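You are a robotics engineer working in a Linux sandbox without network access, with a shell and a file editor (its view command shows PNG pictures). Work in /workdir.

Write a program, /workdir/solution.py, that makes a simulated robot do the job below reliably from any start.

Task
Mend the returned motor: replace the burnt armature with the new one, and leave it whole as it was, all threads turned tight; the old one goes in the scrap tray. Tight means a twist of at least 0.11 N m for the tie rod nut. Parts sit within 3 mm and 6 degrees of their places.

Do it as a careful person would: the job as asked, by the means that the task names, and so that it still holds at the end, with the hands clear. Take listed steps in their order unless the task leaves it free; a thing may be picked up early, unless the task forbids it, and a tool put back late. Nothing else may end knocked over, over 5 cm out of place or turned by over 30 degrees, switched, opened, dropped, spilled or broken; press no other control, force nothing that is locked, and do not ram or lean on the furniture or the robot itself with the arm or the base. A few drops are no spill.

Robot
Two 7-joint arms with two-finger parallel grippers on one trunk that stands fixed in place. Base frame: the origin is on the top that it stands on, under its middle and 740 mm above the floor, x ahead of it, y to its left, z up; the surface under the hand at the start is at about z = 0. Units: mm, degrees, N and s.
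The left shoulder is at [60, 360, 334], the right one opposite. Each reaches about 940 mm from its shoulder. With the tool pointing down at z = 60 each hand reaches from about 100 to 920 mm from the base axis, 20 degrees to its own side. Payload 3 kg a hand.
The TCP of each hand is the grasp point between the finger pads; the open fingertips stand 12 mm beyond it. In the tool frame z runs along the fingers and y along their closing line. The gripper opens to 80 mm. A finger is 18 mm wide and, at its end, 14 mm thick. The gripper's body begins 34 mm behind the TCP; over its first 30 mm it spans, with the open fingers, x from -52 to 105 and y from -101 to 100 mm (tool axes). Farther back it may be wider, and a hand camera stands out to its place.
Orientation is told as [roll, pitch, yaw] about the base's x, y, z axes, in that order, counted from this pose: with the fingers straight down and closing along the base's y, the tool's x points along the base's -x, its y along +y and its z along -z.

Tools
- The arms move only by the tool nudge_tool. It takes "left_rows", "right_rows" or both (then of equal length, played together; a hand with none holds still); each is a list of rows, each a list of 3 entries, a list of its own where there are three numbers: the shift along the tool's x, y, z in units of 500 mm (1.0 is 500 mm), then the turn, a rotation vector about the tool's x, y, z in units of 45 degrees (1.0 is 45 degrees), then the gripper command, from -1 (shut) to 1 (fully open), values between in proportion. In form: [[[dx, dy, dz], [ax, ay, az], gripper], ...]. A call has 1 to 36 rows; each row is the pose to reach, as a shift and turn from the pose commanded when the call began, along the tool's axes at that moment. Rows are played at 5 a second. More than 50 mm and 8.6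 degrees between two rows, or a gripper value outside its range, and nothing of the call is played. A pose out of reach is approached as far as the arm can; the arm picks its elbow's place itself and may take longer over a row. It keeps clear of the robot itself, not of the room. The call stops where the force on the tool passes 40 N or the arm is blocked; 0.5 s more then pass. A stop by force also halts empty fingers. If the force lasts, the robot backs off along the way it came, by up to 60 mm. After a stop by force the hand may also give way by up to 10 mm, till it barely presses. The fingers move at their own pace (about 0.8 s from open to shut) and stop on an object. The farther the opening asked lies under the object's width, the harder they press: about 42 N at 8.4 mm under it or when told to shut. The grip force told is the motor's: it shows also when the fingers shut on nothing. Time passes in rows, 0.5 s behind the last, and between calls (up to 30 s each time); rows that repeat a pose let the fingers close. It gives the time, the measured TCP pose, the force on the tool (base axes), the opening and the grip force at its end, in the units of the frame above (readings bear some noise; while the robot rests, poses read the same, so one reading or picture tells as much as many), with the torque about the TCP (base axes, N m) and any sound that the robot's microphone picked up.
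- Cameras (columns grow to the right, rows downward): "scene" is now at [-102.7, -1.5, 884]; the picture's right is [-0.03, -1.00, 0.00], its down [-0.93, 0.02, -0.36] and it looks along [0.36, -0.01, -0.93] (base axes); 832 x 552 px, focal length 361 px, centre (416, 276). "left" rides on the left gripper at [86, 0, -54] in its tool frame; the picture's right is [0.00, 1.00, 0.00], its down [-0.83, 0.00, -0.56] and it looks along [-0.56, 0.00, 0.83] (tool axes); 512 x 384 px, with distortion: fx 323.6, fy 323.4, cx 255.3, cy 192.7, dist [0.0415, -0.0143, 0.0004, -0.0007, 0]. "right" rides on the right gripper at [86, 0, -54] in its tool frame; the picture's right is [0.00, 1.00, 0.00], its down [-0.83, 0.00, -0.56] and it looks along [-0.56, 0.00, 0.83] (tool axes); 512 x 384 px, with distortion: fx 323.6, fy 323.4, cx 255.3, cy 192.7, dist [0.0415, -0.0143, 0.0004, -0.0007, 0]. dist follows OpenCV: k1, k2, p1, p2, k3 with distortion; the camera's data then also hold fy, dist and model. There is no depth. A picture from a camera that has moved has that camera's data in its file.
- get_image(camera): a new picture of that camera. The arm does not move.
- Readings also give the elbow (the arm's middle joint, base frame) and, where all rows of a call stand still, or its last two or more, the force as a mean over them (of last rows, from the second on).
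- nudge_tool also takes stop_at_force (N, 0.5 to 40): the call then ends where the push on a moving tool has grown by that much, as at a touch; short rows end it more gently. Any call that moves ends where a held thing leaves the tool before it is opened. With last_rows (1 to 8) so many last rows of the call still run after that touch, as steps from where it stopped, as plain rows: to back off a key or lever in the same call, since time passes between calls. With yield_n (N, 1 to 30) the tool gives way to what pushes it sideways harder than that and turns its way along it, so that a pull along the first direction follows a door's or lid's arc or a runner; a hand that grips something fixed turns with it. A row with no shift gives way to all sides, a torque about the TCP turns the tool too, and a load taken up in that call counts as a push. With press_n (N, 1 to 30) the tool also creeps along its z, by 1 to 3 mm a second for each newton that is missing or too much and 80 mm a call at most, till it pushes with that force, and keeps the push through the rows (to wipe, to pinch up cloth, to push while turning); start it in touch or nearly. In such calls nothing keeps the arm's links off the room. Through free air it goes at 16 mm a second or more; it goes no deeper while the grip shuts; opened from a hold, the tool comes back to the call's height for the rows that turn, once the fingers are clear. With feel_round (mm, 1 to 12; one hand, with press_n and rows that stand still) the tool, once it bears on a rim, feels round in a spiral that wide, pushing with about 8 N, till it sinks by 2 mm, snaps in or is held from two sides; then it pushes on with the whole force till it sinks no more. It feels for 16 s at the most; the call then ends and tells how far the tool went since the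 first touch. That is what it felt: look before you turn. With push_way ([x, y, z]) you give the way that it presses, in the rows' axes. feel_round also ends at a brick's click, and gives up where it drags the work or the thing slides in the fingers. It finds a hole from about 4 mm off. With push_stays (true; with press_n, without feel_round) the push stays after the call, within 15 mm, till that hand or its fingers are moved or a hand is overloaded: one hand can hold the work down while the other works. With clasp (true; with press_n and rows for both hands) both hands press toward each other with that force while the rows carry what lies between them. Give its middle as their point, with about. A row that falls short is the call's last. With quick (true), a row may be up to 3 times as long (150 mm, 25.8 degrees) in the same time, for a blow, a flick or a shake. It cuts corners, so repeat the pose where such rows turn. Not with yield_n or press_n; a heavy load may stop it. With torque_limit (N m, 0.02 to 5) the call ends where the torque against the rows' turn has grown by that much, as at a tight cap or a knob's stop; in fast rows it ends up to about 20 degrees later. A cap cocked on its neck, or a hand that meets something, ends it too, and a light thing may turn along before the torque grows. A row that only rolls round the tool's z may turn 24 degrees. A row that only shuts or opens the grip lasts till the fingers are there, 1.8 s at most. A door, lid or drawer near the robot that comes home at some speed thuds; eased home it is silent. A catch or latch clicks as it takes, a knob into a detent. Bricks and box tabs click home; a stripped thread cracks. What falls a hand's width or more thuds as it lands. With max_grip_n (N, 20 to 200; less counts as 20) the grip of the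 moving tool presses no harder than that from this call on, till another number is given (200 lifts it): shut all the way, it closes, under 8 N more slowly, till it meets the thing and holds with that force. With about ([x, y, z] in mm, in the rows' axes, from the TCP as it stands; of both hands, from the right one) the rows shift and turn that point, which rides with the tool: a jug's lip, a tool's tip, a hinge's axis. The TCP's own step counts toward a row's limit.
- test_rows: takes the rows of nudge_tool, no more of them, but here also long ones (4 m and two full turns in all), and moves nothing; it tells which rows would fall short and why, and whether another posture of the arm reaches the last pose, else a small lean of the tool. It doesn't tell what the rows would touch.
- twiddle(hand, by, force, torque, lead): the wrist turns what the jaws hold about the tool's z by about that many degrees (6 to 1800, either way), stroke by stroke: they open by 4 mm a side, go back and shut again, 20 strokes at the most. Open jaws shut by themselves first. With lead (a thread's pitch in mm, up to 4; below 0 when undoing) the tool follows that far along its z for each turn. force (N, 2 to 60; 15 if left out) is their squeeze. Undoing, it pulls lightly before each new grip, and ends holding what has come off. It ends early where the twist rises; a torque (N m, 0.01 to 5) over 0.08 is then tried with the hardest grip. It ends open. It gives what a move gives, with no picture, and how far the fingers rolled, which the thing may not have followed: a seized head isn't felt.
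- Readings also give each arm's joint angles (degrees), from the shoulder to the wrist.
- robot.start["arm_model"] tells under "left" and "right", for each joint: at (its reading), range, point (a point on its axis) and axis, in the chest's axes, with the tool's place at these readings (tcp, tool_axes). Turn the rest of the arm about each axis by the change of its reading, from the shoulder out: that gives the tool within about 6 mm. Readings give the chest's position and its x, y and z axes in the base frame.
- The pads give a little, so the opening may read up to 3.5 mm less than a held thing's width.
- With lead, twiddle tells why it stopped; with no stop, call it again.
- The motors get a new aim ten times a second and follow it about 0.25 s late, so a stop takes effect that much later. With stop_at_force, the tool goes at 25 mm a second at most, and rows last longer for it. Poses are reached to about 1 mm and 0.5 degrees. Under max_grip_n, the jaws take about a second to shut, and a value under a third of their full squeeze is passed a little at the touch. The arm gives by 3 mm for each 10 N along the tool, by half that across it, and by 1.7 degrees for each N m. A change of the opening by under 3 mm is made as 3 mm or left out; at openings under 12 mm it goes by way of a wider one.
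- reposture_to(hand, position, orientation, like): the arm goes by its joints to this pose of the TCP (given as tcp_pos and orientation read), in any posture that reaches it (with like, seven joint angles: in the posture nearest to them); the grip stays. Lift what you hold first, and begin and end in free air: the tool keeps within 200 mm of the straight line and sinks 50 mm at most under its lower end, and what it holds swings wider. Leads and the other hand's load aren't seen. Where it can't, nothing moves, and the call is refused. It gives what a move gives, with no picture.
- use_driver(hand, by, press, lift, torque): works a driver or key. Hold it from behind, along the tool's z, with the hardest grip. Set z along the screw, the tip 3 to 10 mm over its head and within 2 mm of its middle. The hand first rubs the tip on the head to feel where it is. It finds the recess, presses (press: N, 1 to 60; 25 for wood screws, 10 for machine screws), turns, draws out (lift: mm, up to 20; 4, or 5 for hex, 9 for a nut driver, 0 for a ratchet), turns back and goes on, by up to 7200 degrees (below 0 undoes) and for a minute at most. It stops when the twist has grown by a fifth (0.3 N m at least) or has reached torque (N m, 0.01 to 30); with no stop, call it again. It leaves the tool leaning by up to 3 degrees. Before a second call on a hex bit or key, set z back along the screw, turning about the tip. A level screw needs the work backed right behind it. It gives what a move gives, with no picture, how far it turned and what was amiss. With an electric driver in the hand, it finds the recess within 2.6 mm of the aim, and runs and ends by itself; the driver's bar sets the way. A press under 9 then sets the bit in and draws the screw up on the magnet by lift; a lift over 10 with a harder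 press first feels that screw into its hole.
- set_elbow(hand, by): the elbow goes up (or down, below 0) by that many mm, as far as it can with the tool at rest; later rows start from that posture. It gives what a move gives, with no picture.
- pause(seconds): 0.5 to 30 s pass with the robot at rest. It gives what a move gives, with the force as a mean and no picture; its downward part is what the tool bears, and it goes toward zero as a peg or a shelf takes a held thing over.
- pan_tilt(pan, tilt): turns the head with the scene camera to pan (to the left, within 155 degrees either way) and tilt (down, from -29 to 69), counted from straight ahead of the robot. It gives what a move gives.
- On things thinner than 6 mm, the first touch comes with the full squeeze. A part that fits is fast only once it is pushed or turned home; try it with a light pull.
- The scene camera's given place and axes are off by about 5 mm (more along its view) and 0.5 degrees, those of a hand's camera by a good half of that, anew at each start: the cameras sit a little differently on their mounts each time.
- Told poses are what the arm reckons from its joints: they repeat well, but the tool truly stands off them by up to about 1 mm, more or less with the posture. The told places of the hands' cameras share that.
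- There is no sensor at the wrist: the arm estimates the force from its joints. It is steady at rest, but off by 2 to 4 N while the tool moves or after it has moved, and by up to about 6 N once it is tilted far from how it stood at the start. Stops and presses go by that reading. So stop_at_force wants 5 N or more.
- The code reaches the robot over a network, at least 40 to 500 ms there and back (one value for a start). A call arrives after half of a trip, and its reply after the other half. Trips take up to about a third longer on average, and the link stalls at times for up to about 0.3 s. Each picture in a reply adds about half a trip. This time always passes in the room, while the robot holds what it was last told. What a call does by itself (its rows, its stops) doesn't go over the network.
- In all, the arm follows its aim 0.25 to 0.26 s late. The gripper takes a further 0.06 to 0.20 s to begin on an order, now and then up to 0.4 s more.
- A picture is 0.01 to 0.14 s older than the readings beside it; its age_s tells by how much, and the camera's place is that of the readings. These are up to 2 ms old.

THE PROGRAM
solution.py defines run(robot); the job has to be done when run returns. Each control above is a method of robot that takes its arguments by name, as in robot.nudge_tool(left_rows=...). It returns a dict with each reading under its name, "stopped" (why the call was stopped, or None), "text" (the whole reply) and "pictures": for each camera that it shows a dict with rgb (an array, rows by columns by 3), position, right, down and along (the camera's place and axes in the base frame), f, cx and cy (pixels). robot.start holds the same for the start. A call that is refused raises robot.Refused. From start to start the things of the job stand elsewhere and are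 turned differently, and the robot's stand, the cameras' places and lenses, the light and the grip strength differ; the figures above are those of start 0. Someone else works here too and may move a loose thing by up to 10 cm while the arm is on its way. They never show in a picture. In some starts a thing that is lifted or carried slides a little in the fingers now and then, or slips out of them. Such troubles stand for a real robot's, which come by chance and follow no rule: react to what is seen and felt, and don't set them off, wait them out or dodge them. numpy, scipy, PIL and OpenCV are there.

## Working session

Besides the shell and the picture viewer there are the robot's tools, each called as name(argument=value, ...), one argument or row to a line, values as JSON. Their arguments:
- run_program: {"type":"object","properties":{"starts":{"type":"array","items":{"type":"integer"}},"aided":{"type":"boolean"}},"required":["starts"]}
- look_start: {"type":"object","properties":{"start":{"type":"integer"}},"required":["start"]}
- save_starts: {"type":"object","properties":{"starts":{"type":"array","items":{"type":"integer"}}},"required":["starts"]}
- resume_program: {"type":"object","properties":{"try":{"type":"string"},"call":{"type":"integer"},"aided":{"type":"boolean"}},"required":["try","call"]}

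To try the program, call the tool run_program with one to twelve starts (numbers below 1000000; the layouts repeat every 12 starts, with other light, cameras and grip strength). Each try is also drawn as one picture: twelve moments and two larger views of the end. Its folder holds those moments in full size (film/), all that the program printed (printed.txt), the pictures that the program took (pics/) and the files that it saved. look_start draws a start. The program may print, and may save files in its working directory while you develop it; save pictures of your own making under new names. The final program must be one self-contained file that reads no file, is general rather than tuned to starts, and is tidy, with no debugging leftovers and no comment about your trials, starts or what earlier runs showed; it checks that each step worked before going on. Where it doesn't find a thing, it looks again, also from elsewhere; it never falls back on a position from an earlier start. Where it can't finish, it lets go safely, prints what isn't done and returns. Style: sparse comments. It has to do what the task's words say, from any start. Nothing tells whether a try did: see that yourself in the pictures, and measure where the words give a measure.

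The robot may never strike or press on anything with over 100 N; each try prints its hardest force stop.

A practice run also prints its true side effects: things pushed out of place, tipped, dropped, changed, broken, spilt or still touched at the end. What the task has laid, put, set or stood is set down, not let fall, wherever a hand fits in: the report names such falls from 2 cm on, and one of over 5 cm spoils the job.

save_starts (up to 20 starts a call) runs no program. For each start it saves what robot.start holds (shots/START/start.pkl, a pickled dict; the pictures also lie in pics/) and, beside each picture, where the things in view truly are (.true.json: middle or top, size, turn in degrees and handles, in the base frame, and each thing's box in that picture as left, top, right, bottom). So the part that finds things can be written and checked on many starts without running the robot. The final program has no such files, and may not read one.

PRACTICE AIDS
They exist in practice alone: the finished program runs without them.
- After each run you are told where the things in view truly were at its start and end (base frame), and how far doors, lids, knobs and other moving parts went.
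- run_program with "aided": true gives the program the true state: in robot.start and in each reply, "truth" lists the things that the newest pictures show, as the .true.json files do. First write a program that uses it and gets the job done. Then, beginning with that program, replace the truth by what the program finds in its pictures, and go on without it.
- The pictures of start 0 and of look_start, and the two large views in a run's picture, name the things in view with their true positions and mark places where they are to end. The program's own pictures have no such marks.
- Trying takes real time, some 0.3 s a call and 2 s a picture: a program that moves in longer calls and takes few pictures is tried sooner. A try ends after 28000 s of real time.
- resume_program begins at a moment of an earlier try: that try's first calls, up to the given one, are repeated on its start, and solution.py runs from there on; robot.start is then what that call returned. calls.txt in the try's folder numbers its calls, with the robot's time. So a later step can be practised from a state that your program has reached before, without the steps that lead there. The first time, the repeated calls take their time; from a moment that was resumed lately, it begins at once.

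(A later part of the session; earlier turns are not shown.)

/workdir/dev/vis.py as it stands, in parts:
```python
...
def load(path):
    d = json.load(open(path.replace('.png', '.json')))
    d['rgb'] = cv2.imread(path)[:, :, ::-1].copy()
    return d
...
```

```bash
cd /workdir; ls; ls dev runs; wc -l dev/*.py solution.py
```

```text
dev
pics
runs
shots
solution.py
start0
dev:
base.py
kin.py
sheet.py
vis.py

runs:
002_start1
003_start0
004_start0
005_start1
006_start1
007_start1
008_start1
009_start1
010_start1
011_start1
012_start1
013_start1
014_start1
015_start2
016_start13
016_start14
016_start25
016_start26
016_start37
016_start38
  139 dev/base.py
   29 dev/kin.py
   16 dev/sheet.py
   24 dev/vis.py
  181 solution.py
  389 total
```

```bash
cd /workdir; cat dev/base.py; cat dev/kin.py; cat dev/vis.py; cat dev/sheet.py; cat /tmp/main.py
```

```text
import numpy as np, cv2
from scipy.spatial.transform import Rotation as Rot

DOWN = np.diag([-1.0, 1.0, -1.0])


def rot(axis, deg):
    return Rot.from_euler(axis, deg, degrees=True).as_matrix()


def frame(roll=0.0, pitch=0.0, yaw=0.0):
    return rot('xyz', [roll, pitch, yaw]) @ DOWN


def angles(R):
    return Rot.from_matrix(R @ DOWN).as_euler('xyz', degrees=True)


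LOG = open('log.txt', 'w')
np.set_printoptions(suppress=True, precision=2, linewidth=220)


def log(*a):
    print(*a, file=LOG, flush=True)


class Arm:
    def __init__(self, rig, side):
        self.rig, self.side = rig, side
        self.grip = 1.0 if self.gap > 78 else (-1.0 if self.read('finger_force') > 8 else self.gap / 40 - 1)
        self.sync(0.5, 0.25)

    def read(self, key):
        return self.rig.last[self.side + '_' + key]

    p = property(lambda s: np.array(s.read('tcp_pos'), float))
    R = property(lambda s: frame(*s.read('orientation')))
    force = property(lambda s: np.array(s.read('wrist_force'), float))
    gap = property(lambda s: s.read('finger_gap'))
    joints = property(lambda s: np.array(s.read('joint angles'), float))

    def sync(self, mm=0.1, deg=0.05):
        self.cp, self.cR = self.p, self.R
        self.P = np.diag([mm ** 2] * 3 + [np.radians(deg) ** 2] * 3)

    def track(self, p, R, free):
        d = p - self.cp
        F = np.eye(6)
        F[:3, 3:] = np.cross(d, np.eye(3))
        self.P = F @ self.P @ F.T + np.diag([1e-3] * 3 + [1e-8] * 3)
        moved = np.linalg.norm(d) > 4 or np.trace(R.T @ self.cR) < 2.99
        self.cp, self.cR = p, R
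        if free and moved:
            z = np.r_[self.p - p, Rot.from_matrix(self.R @ R.T).as_rotvec()]
            if np.linalg.norm(z[:3]) > 6 or np.linalg.norm(z[3:]) > 0.04:
                log('  short', z)
                self.sync(0.6, 0.3)
                return
            K = self.P @ np.linalg.inv(self.P + np.diag([0.3] * 3 + [np.radians(0.3) ** 2] * 3))
            x = K @ z
            self.P = self.P - K @ self.P
            self.cp, self.cR = p + x[:3], Rot.from_rotvec(x[3:]).as_matrix() @ R

    def rows(self, way, step=40.0, turn=7.5):
        p, R, out = self.cp, self.cR, []
        for q, S in way:
            q = np.array(q, float)
            w = Rot.from_matrix(R.T @ S).as_rotvec()
            n = max(1, int(np.ceil(max(np.linalg.norm(q - p) / step, np.degrees(np.linalg.norm(w)) / turn))))
            for k in range(1, n + 1):
                out.append((p + (q - p) * k / n, R @ Rot.from_rotvec(w * k / n).as_matrix()))
            p, R = q, S
        return out

    def play(self, poses, free=True, **kw):
        for i in range(0, len(poses), 36):
            part = poses[i:i + 36]
            p0, R0 = self.cp, self.cR
            rows = [[(R0.T @ (x[0] - p0) / 500).tolist(),
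                     (Rot.from_matrix(R0.T @ x[1]).as_rotvec(degrees=True) / 45).tolist(), x[2] if len(x) > 2 else self.grip]
                    for x in part]
            r = self.rig.call('nudge_tool', **{self.side + '_rows': rows}, **kw)
            self.grip = rows[-1][2]
            if r['stopped']:
                break
            if 'press_n' in kw or 'yield_n' in kw:
                self.sync(1.0, 0.3)
            else:
                self.track(np.array(part[-1][0], float), part[-1][1], free)
        return r

    def go(self, p=None, R=None, step=40.0, turn=7.5, **kw):
        return self.play(self.rows([(self.cp if p is None else p, self.cR if R is None else R)], step, turn), **kw)

    def jaws(self, mm, n=1, **kw):
        self.grip = float(np.clip(mm / 40.0 - 1, -1, 1))
        return self.rig.call('nudge_tool', **{self.side + '_rows': [[[0, 0, 0], [0, 0, 0], self.grip]] * n}, **kw)

    def shot(self):
        return self.rig.call('get_image', camera=self.side)['pictures'][self.side]


class Rig:
    def __init__(self, robot):
        self.robot, self.last = robot, dict(robot.start)
        self.left, self.right = Arm(self, 'left'), Arm(self, 'right')
        self.n = 0

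    def call(self, name, **kw):
        r = getattr(self.robot, name)(**kw)
        self.n += 1
        self.last.update({k: v for k, v in r.items() if k not in ('pictures',)})
        if r.get('stopped'):
            log('STOP', self.n, name, r['stopped'])
            self.left.sync(0.3, 0.15)
            self.right.sync(0.3, 0.15)
        elif name in ('twiddle', 'reposture_to', 'set_elbow'):
            getattr(self, kw['hand']).sync(0.6, 0.3)
        odd = [t for t in r['text'].split('\n') if not t.startswith(('left_', 'right_', 'chest', 'head', 'time_s', 'stop', 'taken', 'left joints', 'right joints', 'pictures'))]
        if odd:
            log('  text', self.n, odd)
        extra = {k: v for k, v in r.items() if not k.startswith(('left', 'right', 'chest', 'head', 'time', 'text', 'truth', 'pict', 'stop', 'taken'))}
        return r

    def show(self, arm, tag=''):
        log(tag, self.n, 't', self.last['time_s'], 'p', arm.p, 'e', arm.p - arm.cp, 'o', arm.read('orientation'), 'F', arm.force, 'T', arm.read('torque'), 'gap', arm.gap, arm.read('finger_force'), 'j7', arm.joints[6])

    def truth(self, *names):
        for t in self.last.get('truth', []):
            if any(n in t['name'] for n in names) and not any(n in t['name'] for n in ('leaflet', 'bin', 'tray')):
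                log('   ', t['name'], t.get('centre'), t['size'], t['yaw'], t.get('tilt'), t.get('foot_top_z'))


CAM_P = np.array([86.0, 0, -54.0])
CAM_A = np.array([-0.563, 0, 0.8265])


def view_pose(target, dist, R):
    return np.array(target, float) - R @ (CAM_A * dist + CAM_P)
import numpy as np, pickle
from scipy.spatial.transform import Rotation as Rot
class Kin:
    def __init__(s, start, side):
        m = start['arm_model'][side]; c = np.array(start['chest position'])
        s.at = np.radians(m['at']); s.lim = np.radians(m['range'])
        s.pt = np.array(m['point']) + c; s.ax = np.array(m['axis']); s.ax /= np.linalg.norm(s.ax, axis=1)[:, None]
        s.tcp = np.array(m['tcp']) + c; s.R = np.array(m['tool_axes']).T
    def fk(s, q):
        R, t = np.eye(3), np.zeros(3); P, A = [], []
        for i in range(7):
            P.append(R @ s.pt[i] + t); A.append(R @ s.ax[i])
            x, y, z = s.ax[i]; K = np.array([[0, -z, y], [z, 0, -x], [-y, x, 0]]); d = q[i] - s.at[i]
            Q = np.eye(3) + np.sin(d) * K + (1 - np.cos(d)) * K @ K
            t = t + R @ (s.pt[i] - Q @ s.pt[i]); R = R @ Q
        return R @ s.tcp + t, R @ s.R, np.array(P), np.array(A)
    def ik(s, p, R, q, it=60):
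        q = np.array(q, float); mid = s.lim.mean(1); half = (s.lim[:, 1] - s.lim[:, 0]) / 2
        for k in range(it):
            x, S, P, A = s.fk(q)
            e = np.r_[(p - x) / 300, Rot.from_matrix(R @ S.T).as_rotvec()]
            J = np.vstack([np.cross(A, x - P).T / 300, A.T])
            Ji = J.T @ np.linalg.inv(J @ J.T + 1e-3 * np.eye(6))
            u = (q - mid) / half
            d = Ji @ e + (np.eye(7) - Ji @ J) @ (-0.15 * u ** 5 - 0.02 * u) * (k < it - 10)
            d *= min(1, 0.3 / (np.abs(d).max() + 1e-9))
            q = np.clip(q + d, s.lim[:, 0], s.lim[:, 1])
        return q, np.linalg.norm(e) * 300
    def margin(s, q): return np.degrees(np.minimum(q - s.lim[:, 0], s.lim[:, 1] - q))
import numpy as np, cv2, json
def load(path):
    d = json.load(open(path.replace('.png', '.json')))
    d['rgb'] = cv2.imread(path)[:, :, ::-1].copy()
    return d
def project(pic, P):
    A = np.array([pic['right'], pic['down'], pic['along']], float)
    c = (np.asarray(P, float) - pic['position']) @ A.T
    x, y = c[..., 0] / c[..., 2], c[..., 1] / c[..., 2]
    k1, k2, p1, p2, k3 = pic.get('dist', [0] * 5)
    r2 = x * x + y * y; s = 1 + k1 * r2 + k2 * r2 * r2
    xd = x * s + 2 * p1 * x * y + p2 * (r2 + 2 * x * x); yd = y * s + p1 * (r2 + 2 * y * y) + 2 * p2 * x * y
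    return np.stack([pic['f'] * xd + pic['cx'], pic.get('fy', pic['f']) * yd + pic['cy']], -1)
def ortho(pic, o, u, v, ru, rv, res, grid=5):
    U, V = np.meshgrid(np.arange(-ru, ru, res), np.arange(-rv, rv, res))
    P = np.array(o, float) + U[..., None] * np.array(u, float) + V[..., None] * np.array(v, float)
    m = project(pic, P).astype(np.float32)
    im = cv2.remap(pic['rgb'], m[..., 0], m[..., 1], cv2.INTER_CUBIC)
    im = (255 * (im / 255.) ** 0.7).astype(np.uint8)
    if grid:
        for a in np.arange(-(ru // grid) * grid, ru, grid):
            for b in np.arange(-(rv // grid) * grid, rv, grid):
                cv2.circle(im, (int((a + ru) / res), int((b + rv) / res)), 2 if (a == 0 or b == 0) else 1, (255, 255, 0) if a % 10 == 0 and b % 10 == 0 else (0, 200, 255), -1)
    return im
import sys,glob
from PIL import Image, ImageDraw
# usage: sheet.py out cols scale rot180(0/1) files...
out,cols,sc,r=sys.argv[1],int(sys.argv[2]),float(sys.argv[3]),int(sys.argv[4])
fs=sys.argv[5:]
ims=[]
for f in fs:
    im=Image.open(f).convert('RGB')
    if r: im=im.rotate(180)
    im=im.resize((int(im.width*sc),int(im.height*sc)),Image.LANCZOS)
    ImageDraw.Draw(im).text((3,3),f.split('/')[-1],fill=(255,255,0))
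    ims.append(im)
w=max(i.width for i in ims);h=max(i.height for i in ims)
W=Image.new('RGB',(w*cols,h*((len(ims)+cols-1)//cols)))
for i,im in enumerate(ims): W.paste(im,((i%cols)*w,(i//cols)*h))
W.save(out)

def run(robot):
    import json
    g = Rig(robot)
    a, b = g.left, g.right
    T = lambda n: next((t for t in g.last['truth'] if t['name'] == n), None)
    b.go([b.cp[0], b.cp[1], 400]); b.go([330, -540, 400], frame())
    a.go([a.cp[0], a.cp[1], 400]); a.go([330, 500, 400], frame())
    g.call('pan_tilt', pan=0, tilt=62); g.call('get_image', camera='scene')
    json.dump(g.last['truth'], open('truth.json', 'w'))
    m = np.array(T('motor housing')['centre']); ar = T('new armature')
    a.go([260, 100, 400], frame(0, 0, -90))
    R = frame(0, 25, -90); a.go(view_pose([m[0] + 20, m[1] - 20, 0], 440, R), R); a.shot()
    a.go([m[0], m[1], 250], frame(0, 0, -90))
    a.go(None, frame(0, 0, 0))
    for k, yaw in enumerate([0, -90, -180, -250]):
        a.go([m[0], m[1], 235], frame(0, 0, yaw)); a.shot()
    for k, yaw in enumerate([-225, -135, -45]):
        a.go([m[0], m[1], 165], frame(0, 0, yaw)); a.shot()
    a.go([m[0], m[1], 220]); a.jaws(50)
    def rel(tag):
        t = T('new armature')
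        if t: log(tag, g.last['time_s'], 'rel', (a.R.T @ (np.array(t['centre']) - a.p)).round(1), 'yaw', round(t['yaw'] - a.read('orientation')[2]) % 360, 'tilt', t['tilt'], 'z', t['centre'][2], 'gap', a.gap, a.read('finger_force'))
        else: log(tag, 'unseen', a.gap)
    for cyc in range(3):
        for tries in range(2):
            ar = T('new armature') or ar
            c = np.array(ar['centre']); d = np.radians(ar['yaw']); c = c + 5 * np.array([np.cos(d), np.sin(d), 0])
            yaw = (ar['yaw'] + 260) % 360 - 260
            a.go([c[0], c[1], 190]); a.go(None, frame(0, 0, (yaw + (a.read('orientation')[2] + 260) % 360 - 260) / 2)); a.go(None, frame(0, 0, yaw)); a.shot()
            n = T('new armature')
            if n is None or np.hypot(*(np.array(n['centre']) - ar['centre'])[:2]) < 3: break
            log('MOVED', g.last['time_s'], ar['centre'], n['centre'], n['yaw'])
        a.go([c[0], c[1], 90], step=20)
        if cyc == 0: a.shot()
        if a.go([c[0], c[1], 17], step=5, stop_at_force=10)['stopped']: return
        a.jaws(0); a.shot(); rel('grip')
        for q in ([c[0], c[1], 60], [c[0], c[1], 190], [280, -20, 190], [290, 70, 300], [290, 0, 190], [290, -20 + 20 * cyc, 60]):
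            a.go(q, step=20); rel('  m')
        if a.gap > 5:
            a.go([a.cp[0], a.cp[1], 10], step=3, stop_at_force=6, free=False)
        a.jaws(50); a.go([a.cp[0], a.cp[1], 190]); a.shot()
```

```bash
cd /workdir; ls runs/016_start13/pics | head -50; nproc; free -g; python -c "import cv2,scipy,numpy,sys;print(cv2.__version__,scipy.__version__,numpy.__version__,sys.version)"; python dev/sheet.py /tmp/s.png 4 0.8 1 runs/016_start13/pics/*left.png
```

```text
000_left.json
000_left.png
000_right.json
000_right.png
000_scene.json
000_scene.png
007_scene.json
007_scene.png
011_left.json
011_left.png
016_left.json
016_left.png
018_left.json
018_left.png
021_left.json
021_left.png
023_left.json
023_left.png
026_left.json
026_left.png
028_left.json
028_left.png
031_left.json
031_left.png
039_left.json
039_left.png
041_left.json
041_left.png
045_left.json
045_left.png
058_left.json
058_left.png
063_left.json
063_left.png
2
               total        used        free      shared  buff/cache   available
Mem:               3           0           3           0           0           3
Swap:              0           0           0
4.12.0 1.16.1 2.3.5 3.13.15 (main, Aug  5 2026, 12:25:43) [GCC 15.3.0]
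```

View /tmp/s.png

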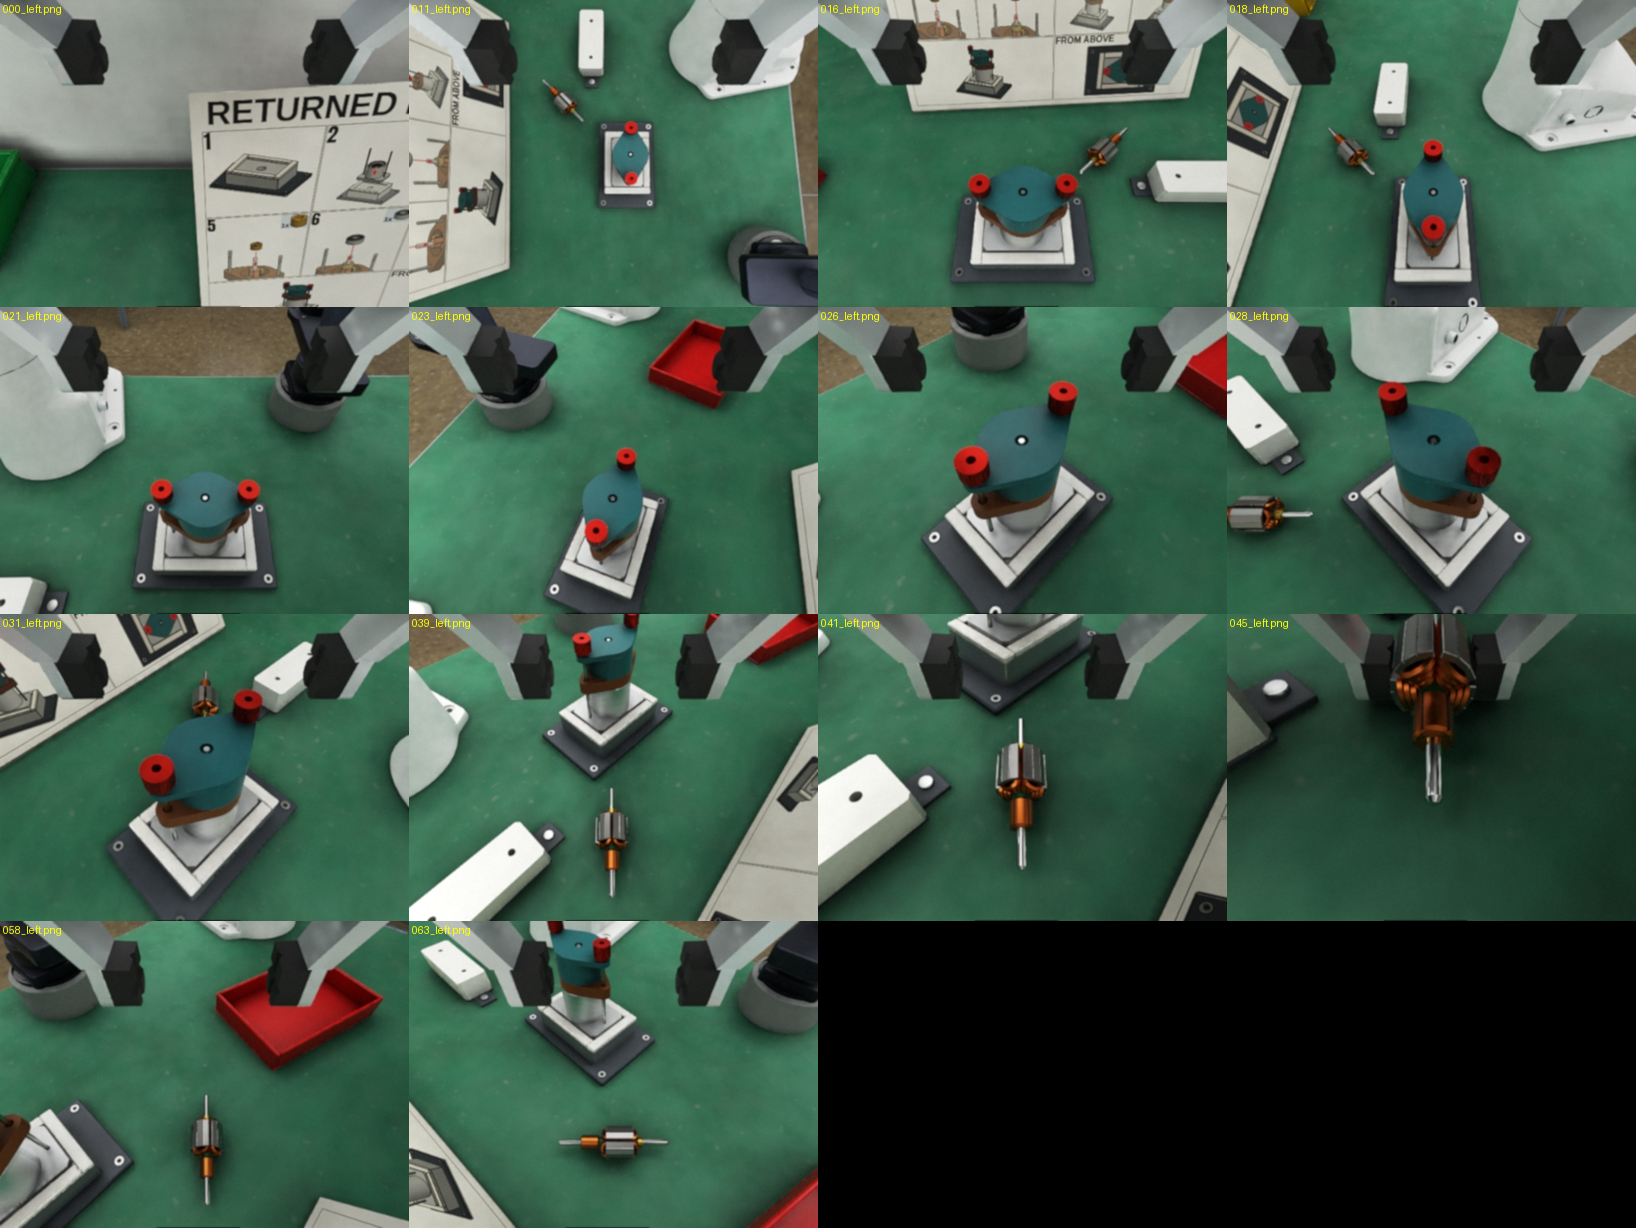

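```bash
cd /workdir; python dev/sheet.py /tmp/s.png 2 1.0 0 runs/016_start*/pics/007_scene.png; ls runs/009_start1/pics runs/010_start1/pics runs/011_start1/pics runs/014_start1/pics runs/008_start1/pics| grep png | tr '\n' ' '
```

```text
022_right.png 027_left.png 053_left.png 062_left.png 066_left.png 068_left.png 070_left.png 077_left.png 080_left.png 082_left.png 084_left.png 086_left.png 091_left.png 093_left.png 095_left.png 103_left.png 105_left.png 107_left.png 109_left.png 111_left.png 112_left.png 116_left.png 119_left.png 124_left.png 130_left.png 135_left.png 138_left.png 143_left.png 150_left.png 154_left.png 157_left.png 162_left.png 169_left.png 172_left.png 174_left.png 176_left.png 181_left.png 189_left.png 190_right.png 192_left.png 194_left.png 125_left.png 129_left.png 133_right.png 135_right.png 137_right.png 138_left.png 140_right.png 150_right.png 151_left.png 152_scene.png 170_right.png 171_left.png 
```

View /tmp/s.png

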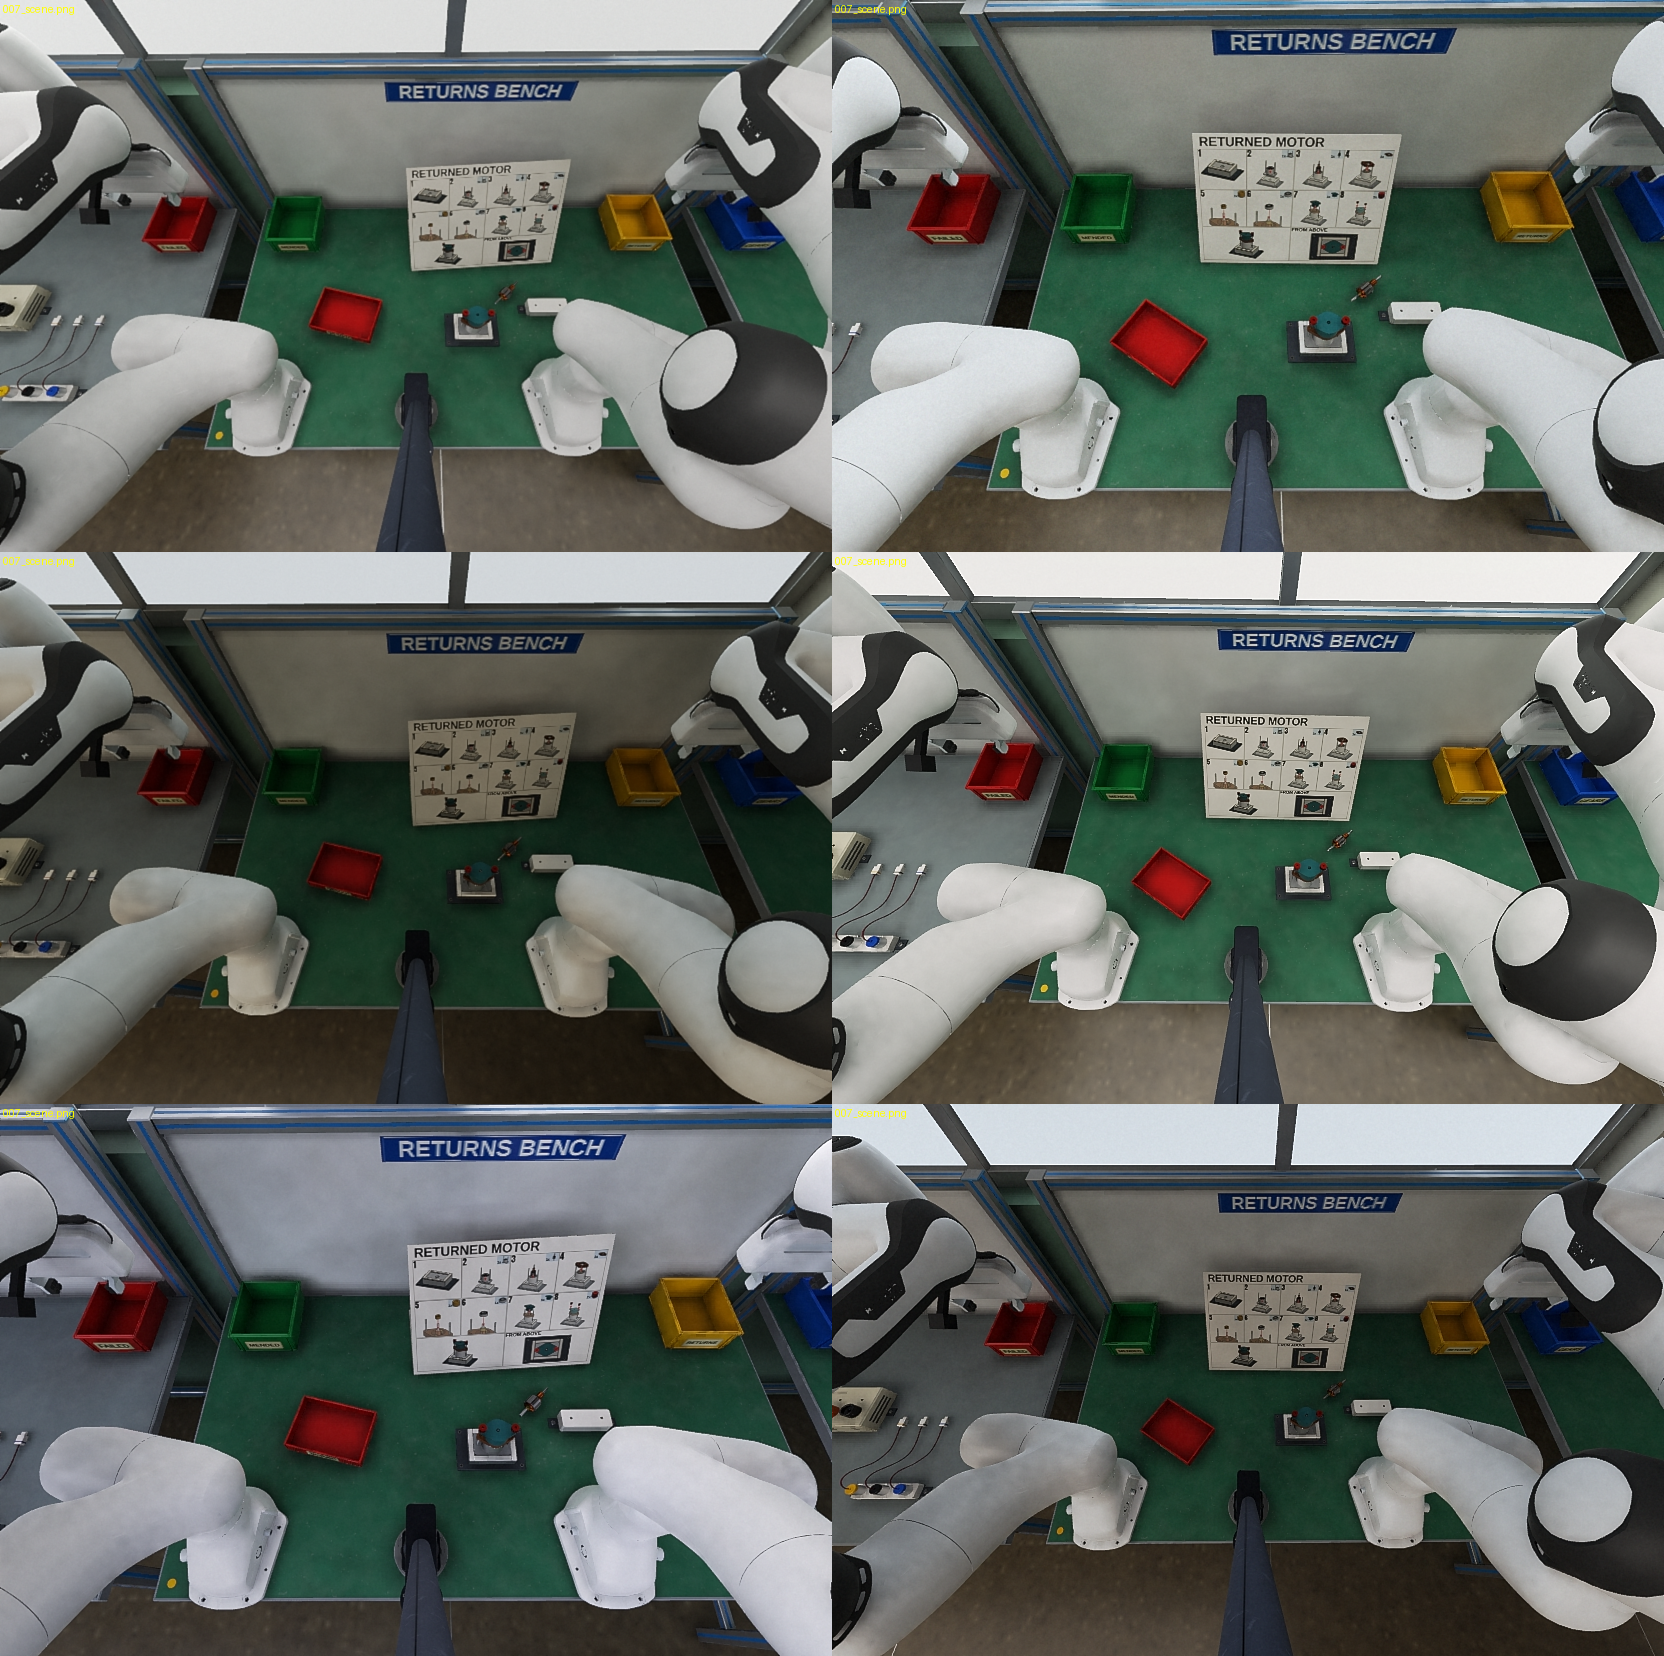

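```bash
cd /workdir; head -8 runs/016_start14/calls.txt | cut -c1-300; head -8 runs/016_start14/log.txt | cut -c1-400; python - <<'E'
import pickle,numpy as np
for s in range(12):
    d=pickle.load(open(f'shots/{s}/start.pkl','rb'))
    print(s,d['left_tcp_pos'],d['left_orientation'],d['right_tcp_pos'],d['right_orientation'],d['left_joint angles'],d['right_joint angles'], d['chest position'])
E
python dev/sheet.py /tmp/s.png 4 0.8 1 runs/009_start1/pics/{095,105,109,112,116,119,124}_left.png runs/010_start1/pics/{135,143,150,157,162,172,176,181,192}_left.png
```

```text
1 1.0 s nudge_tool
2 3.4 s nudge_tool
3 4.7 s nudge_tool
4 9.4 s nudge_tool
5 10.7 s pan_tilt
6 10.8 s get_image
7 14.4 s nudge_tool
8 17.2 s nudge_tool
STOP 3 nudge_tool stopped in row 3 (left hand): the force on the tool passed its limit at 43 N (the readings are from after the stop); the commanded pose is now the measured one
grip 61.0 rel [4.5 0.  2.2] yaw 271 tilt 90 z 15.0 gap 29.0 35.2
  m 62.7 rel [ 4.7 -0.2  2.6] yaw 283 tilt 90 z 57.0 gap 29.0 35.3
  m 64.8 rel [ 4.  -0.2  2. ] yaw 274 tilt 90 z 188.0 gap 29.0 34.9
  m 68.1 rel [4.7 0.5 2.8] yaw 266 tilt 90 z 187.0 gap 29.0 35.3
  m 70.5 rel [ 4.8 -0.   2.4] yaw 272 tilt 90 z 298.0 gap 29.0 35.0
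  m 73.3 rel [ 4.6 -0.2  2.2] yaw 273 tilt 90 z 188.0 gap 29.0 35.2
  m 75.7 rel [4.8 0.2 2. ] yaw 273 tilt 90 z 58.0 gap 29.0 34.9
0 [542.8, 344.7, 349.8] [0.0, 0.0, 0.0] [550.6, -99.0, 292.5] [0.0, 0.1, 0.0] [1.4, -11.8, 0.4, 129.2, 0.1, 62.6, 1.8] [23.5, 3.7, 4.6, 120.0, -0.3, 56.4, 28.2] [0.1, -0.0, 334.1]
1 [484.4, -35.1, 316.8] [-0.1, 0.0, 0.1] [412.8, -379.1, 293.5] [-0.1, 0.1, 0.0] [38.3, 6.2, 4.7, 113.1, -0.5, 60.7, 43.4] [-4.8, -32.4, 1.7, 156.1, 1.0, 56.4, -3.9] [0.0, 0.0, 334.1]
2 [485.2, 2.8, 296.8] [0.0, 0.0, 0.0] [324.8, -401.1, 389.0] [0.0, 0.0, 0.0] [36.1, 3.3, 4.0, 119.8, -0.3, 56.9, 40.3] [-6.4, -55.2, -1.8, 155.3, -1.6, 80.0, -7.2] [0.0, -0.1, 333.9]
3 [557.3, -81.1, 357.4] [0.0, 0.0, 0.0] [359.1, -468.4, 379.1] [0.0, 0.0, 0.0] [36.5, 20.1, 6.1, 87.6, -2.2, 72.3, 42.8] [-17.6, -44.3, -1.9, 151.0, -1.4, 73.2, -18.6] [0.2, -0.2, 334.0]
4 [485.0, -17.7, 382.1] [0.0, 0.0, 0.0] [487.3, -488.4, 337.4] [0.0, 0.0, 0.0] [37.2, 1.8, 4.5, 108.9, -0.2, 69.3, 41.8] [-17.3, -17.6, 0.6, 136.9, 0.2, 60.7, -16.9] [-0.1, -0.1, 333.9]
5 [480.2, -67.3, 378.5] [0.1, 0.1, 0.1] [376.9, -458.8, 377.3] [0.0, 0.0, 0.1] [43.3, 7.4, 2.3, 102.2, -0.3, 70.5, 45.7] [-15.2, -41.4, -1.8, 149.5, -1.2, 71.8, -16.2] [0.3, -0.0, 334.1]
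6 [484.9, 6.7, 382.1] [0.0, 0.0, 0.0] [371.2, -409.0, 355.0] [0.0, 0.0, -0.1] [32.8, -1.0, 6.9, 112.3, 0.1, 68.8, 39.6] [-7.3, -44.3, -1.5, 154.6, -1.1, 69.7, -7.8] [0.0, 0.1, 334.1]
7 [446.1, 493.4, 389.8] [0.0, 0.0, 0.0] [485.2, -10.6, 338.6] [0.0, 0.0, 0.0] [-17.8, -26.6, -1.1, 137.1, -0.5, 69.6, -18.6] [34.1, 0.2, 5.3, 117.3, 0.0, 62.5, 39.4] [0.0, -0.1, 334.0]
8 [485.5, -7.9, 338.3] [0.0, 0.0, 0.0] [466.5, -479.5, 391.6] [-0.2, 0.2, 0.1] [35.5, 2.3, 5.4, 114.8, -0.2, 62.9, 41.1] [-14.6, -23.8, -1.6, 134.4, -0.9, 69.6, -15.8] [-0.0, -0.0, 333.8]
9 [483.1, -41.4, 385.0] [0.1, 0.1, 0.0] [446.6, -502.2, 325.6] [0.0, 0.0, 0.0] [39.3, 4.4, 4.3, 105.2, -0.4, 70.7, 43.7] [-20.4, -23.2, 0.2, 143.8, 0.1, 59.4, -20.2] [0.0, -0.1, 333.9]
10 [484.4, -24.4, 344.1] [0.0, 0.0, 0.0] [299.6, -426.3, 331.3] [0.0, 0.1, 0.0] [37.9, 3.8, 4.4, 112.0, -0.3, 64.3, 42.4] [4.7, -62.2, -17.6, 165.1, -15.9, 76.5, 0.1] [-0.0, 0.1, 333.9]
11 [545.1, 126.3, 293.1] [0.1, 0.1, 0.0] [587.5, -273.6, 370.5] [0.0, 0.0, 0.0] [19.6, 0.9, 6.1, 123.5, -0.1, 55.7, 25.9] [4.7, -3.8, 4.5, 117.3, 0.3, 66.5, 9.1] [-0.0, 0.0, 334.0]Traceback (most recent call last):
  File "/workdir/dev/sheet.py", line 8, in <module>
    im=Image.open(f).convert('RGB')
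       ~~~~~~~~~~^^^
    fp = builtins.open(filename, "rb")
FileNotFoundError: [Errno 2] No such file or directory: 'runs/009_start1/pics/112_left.png'
```

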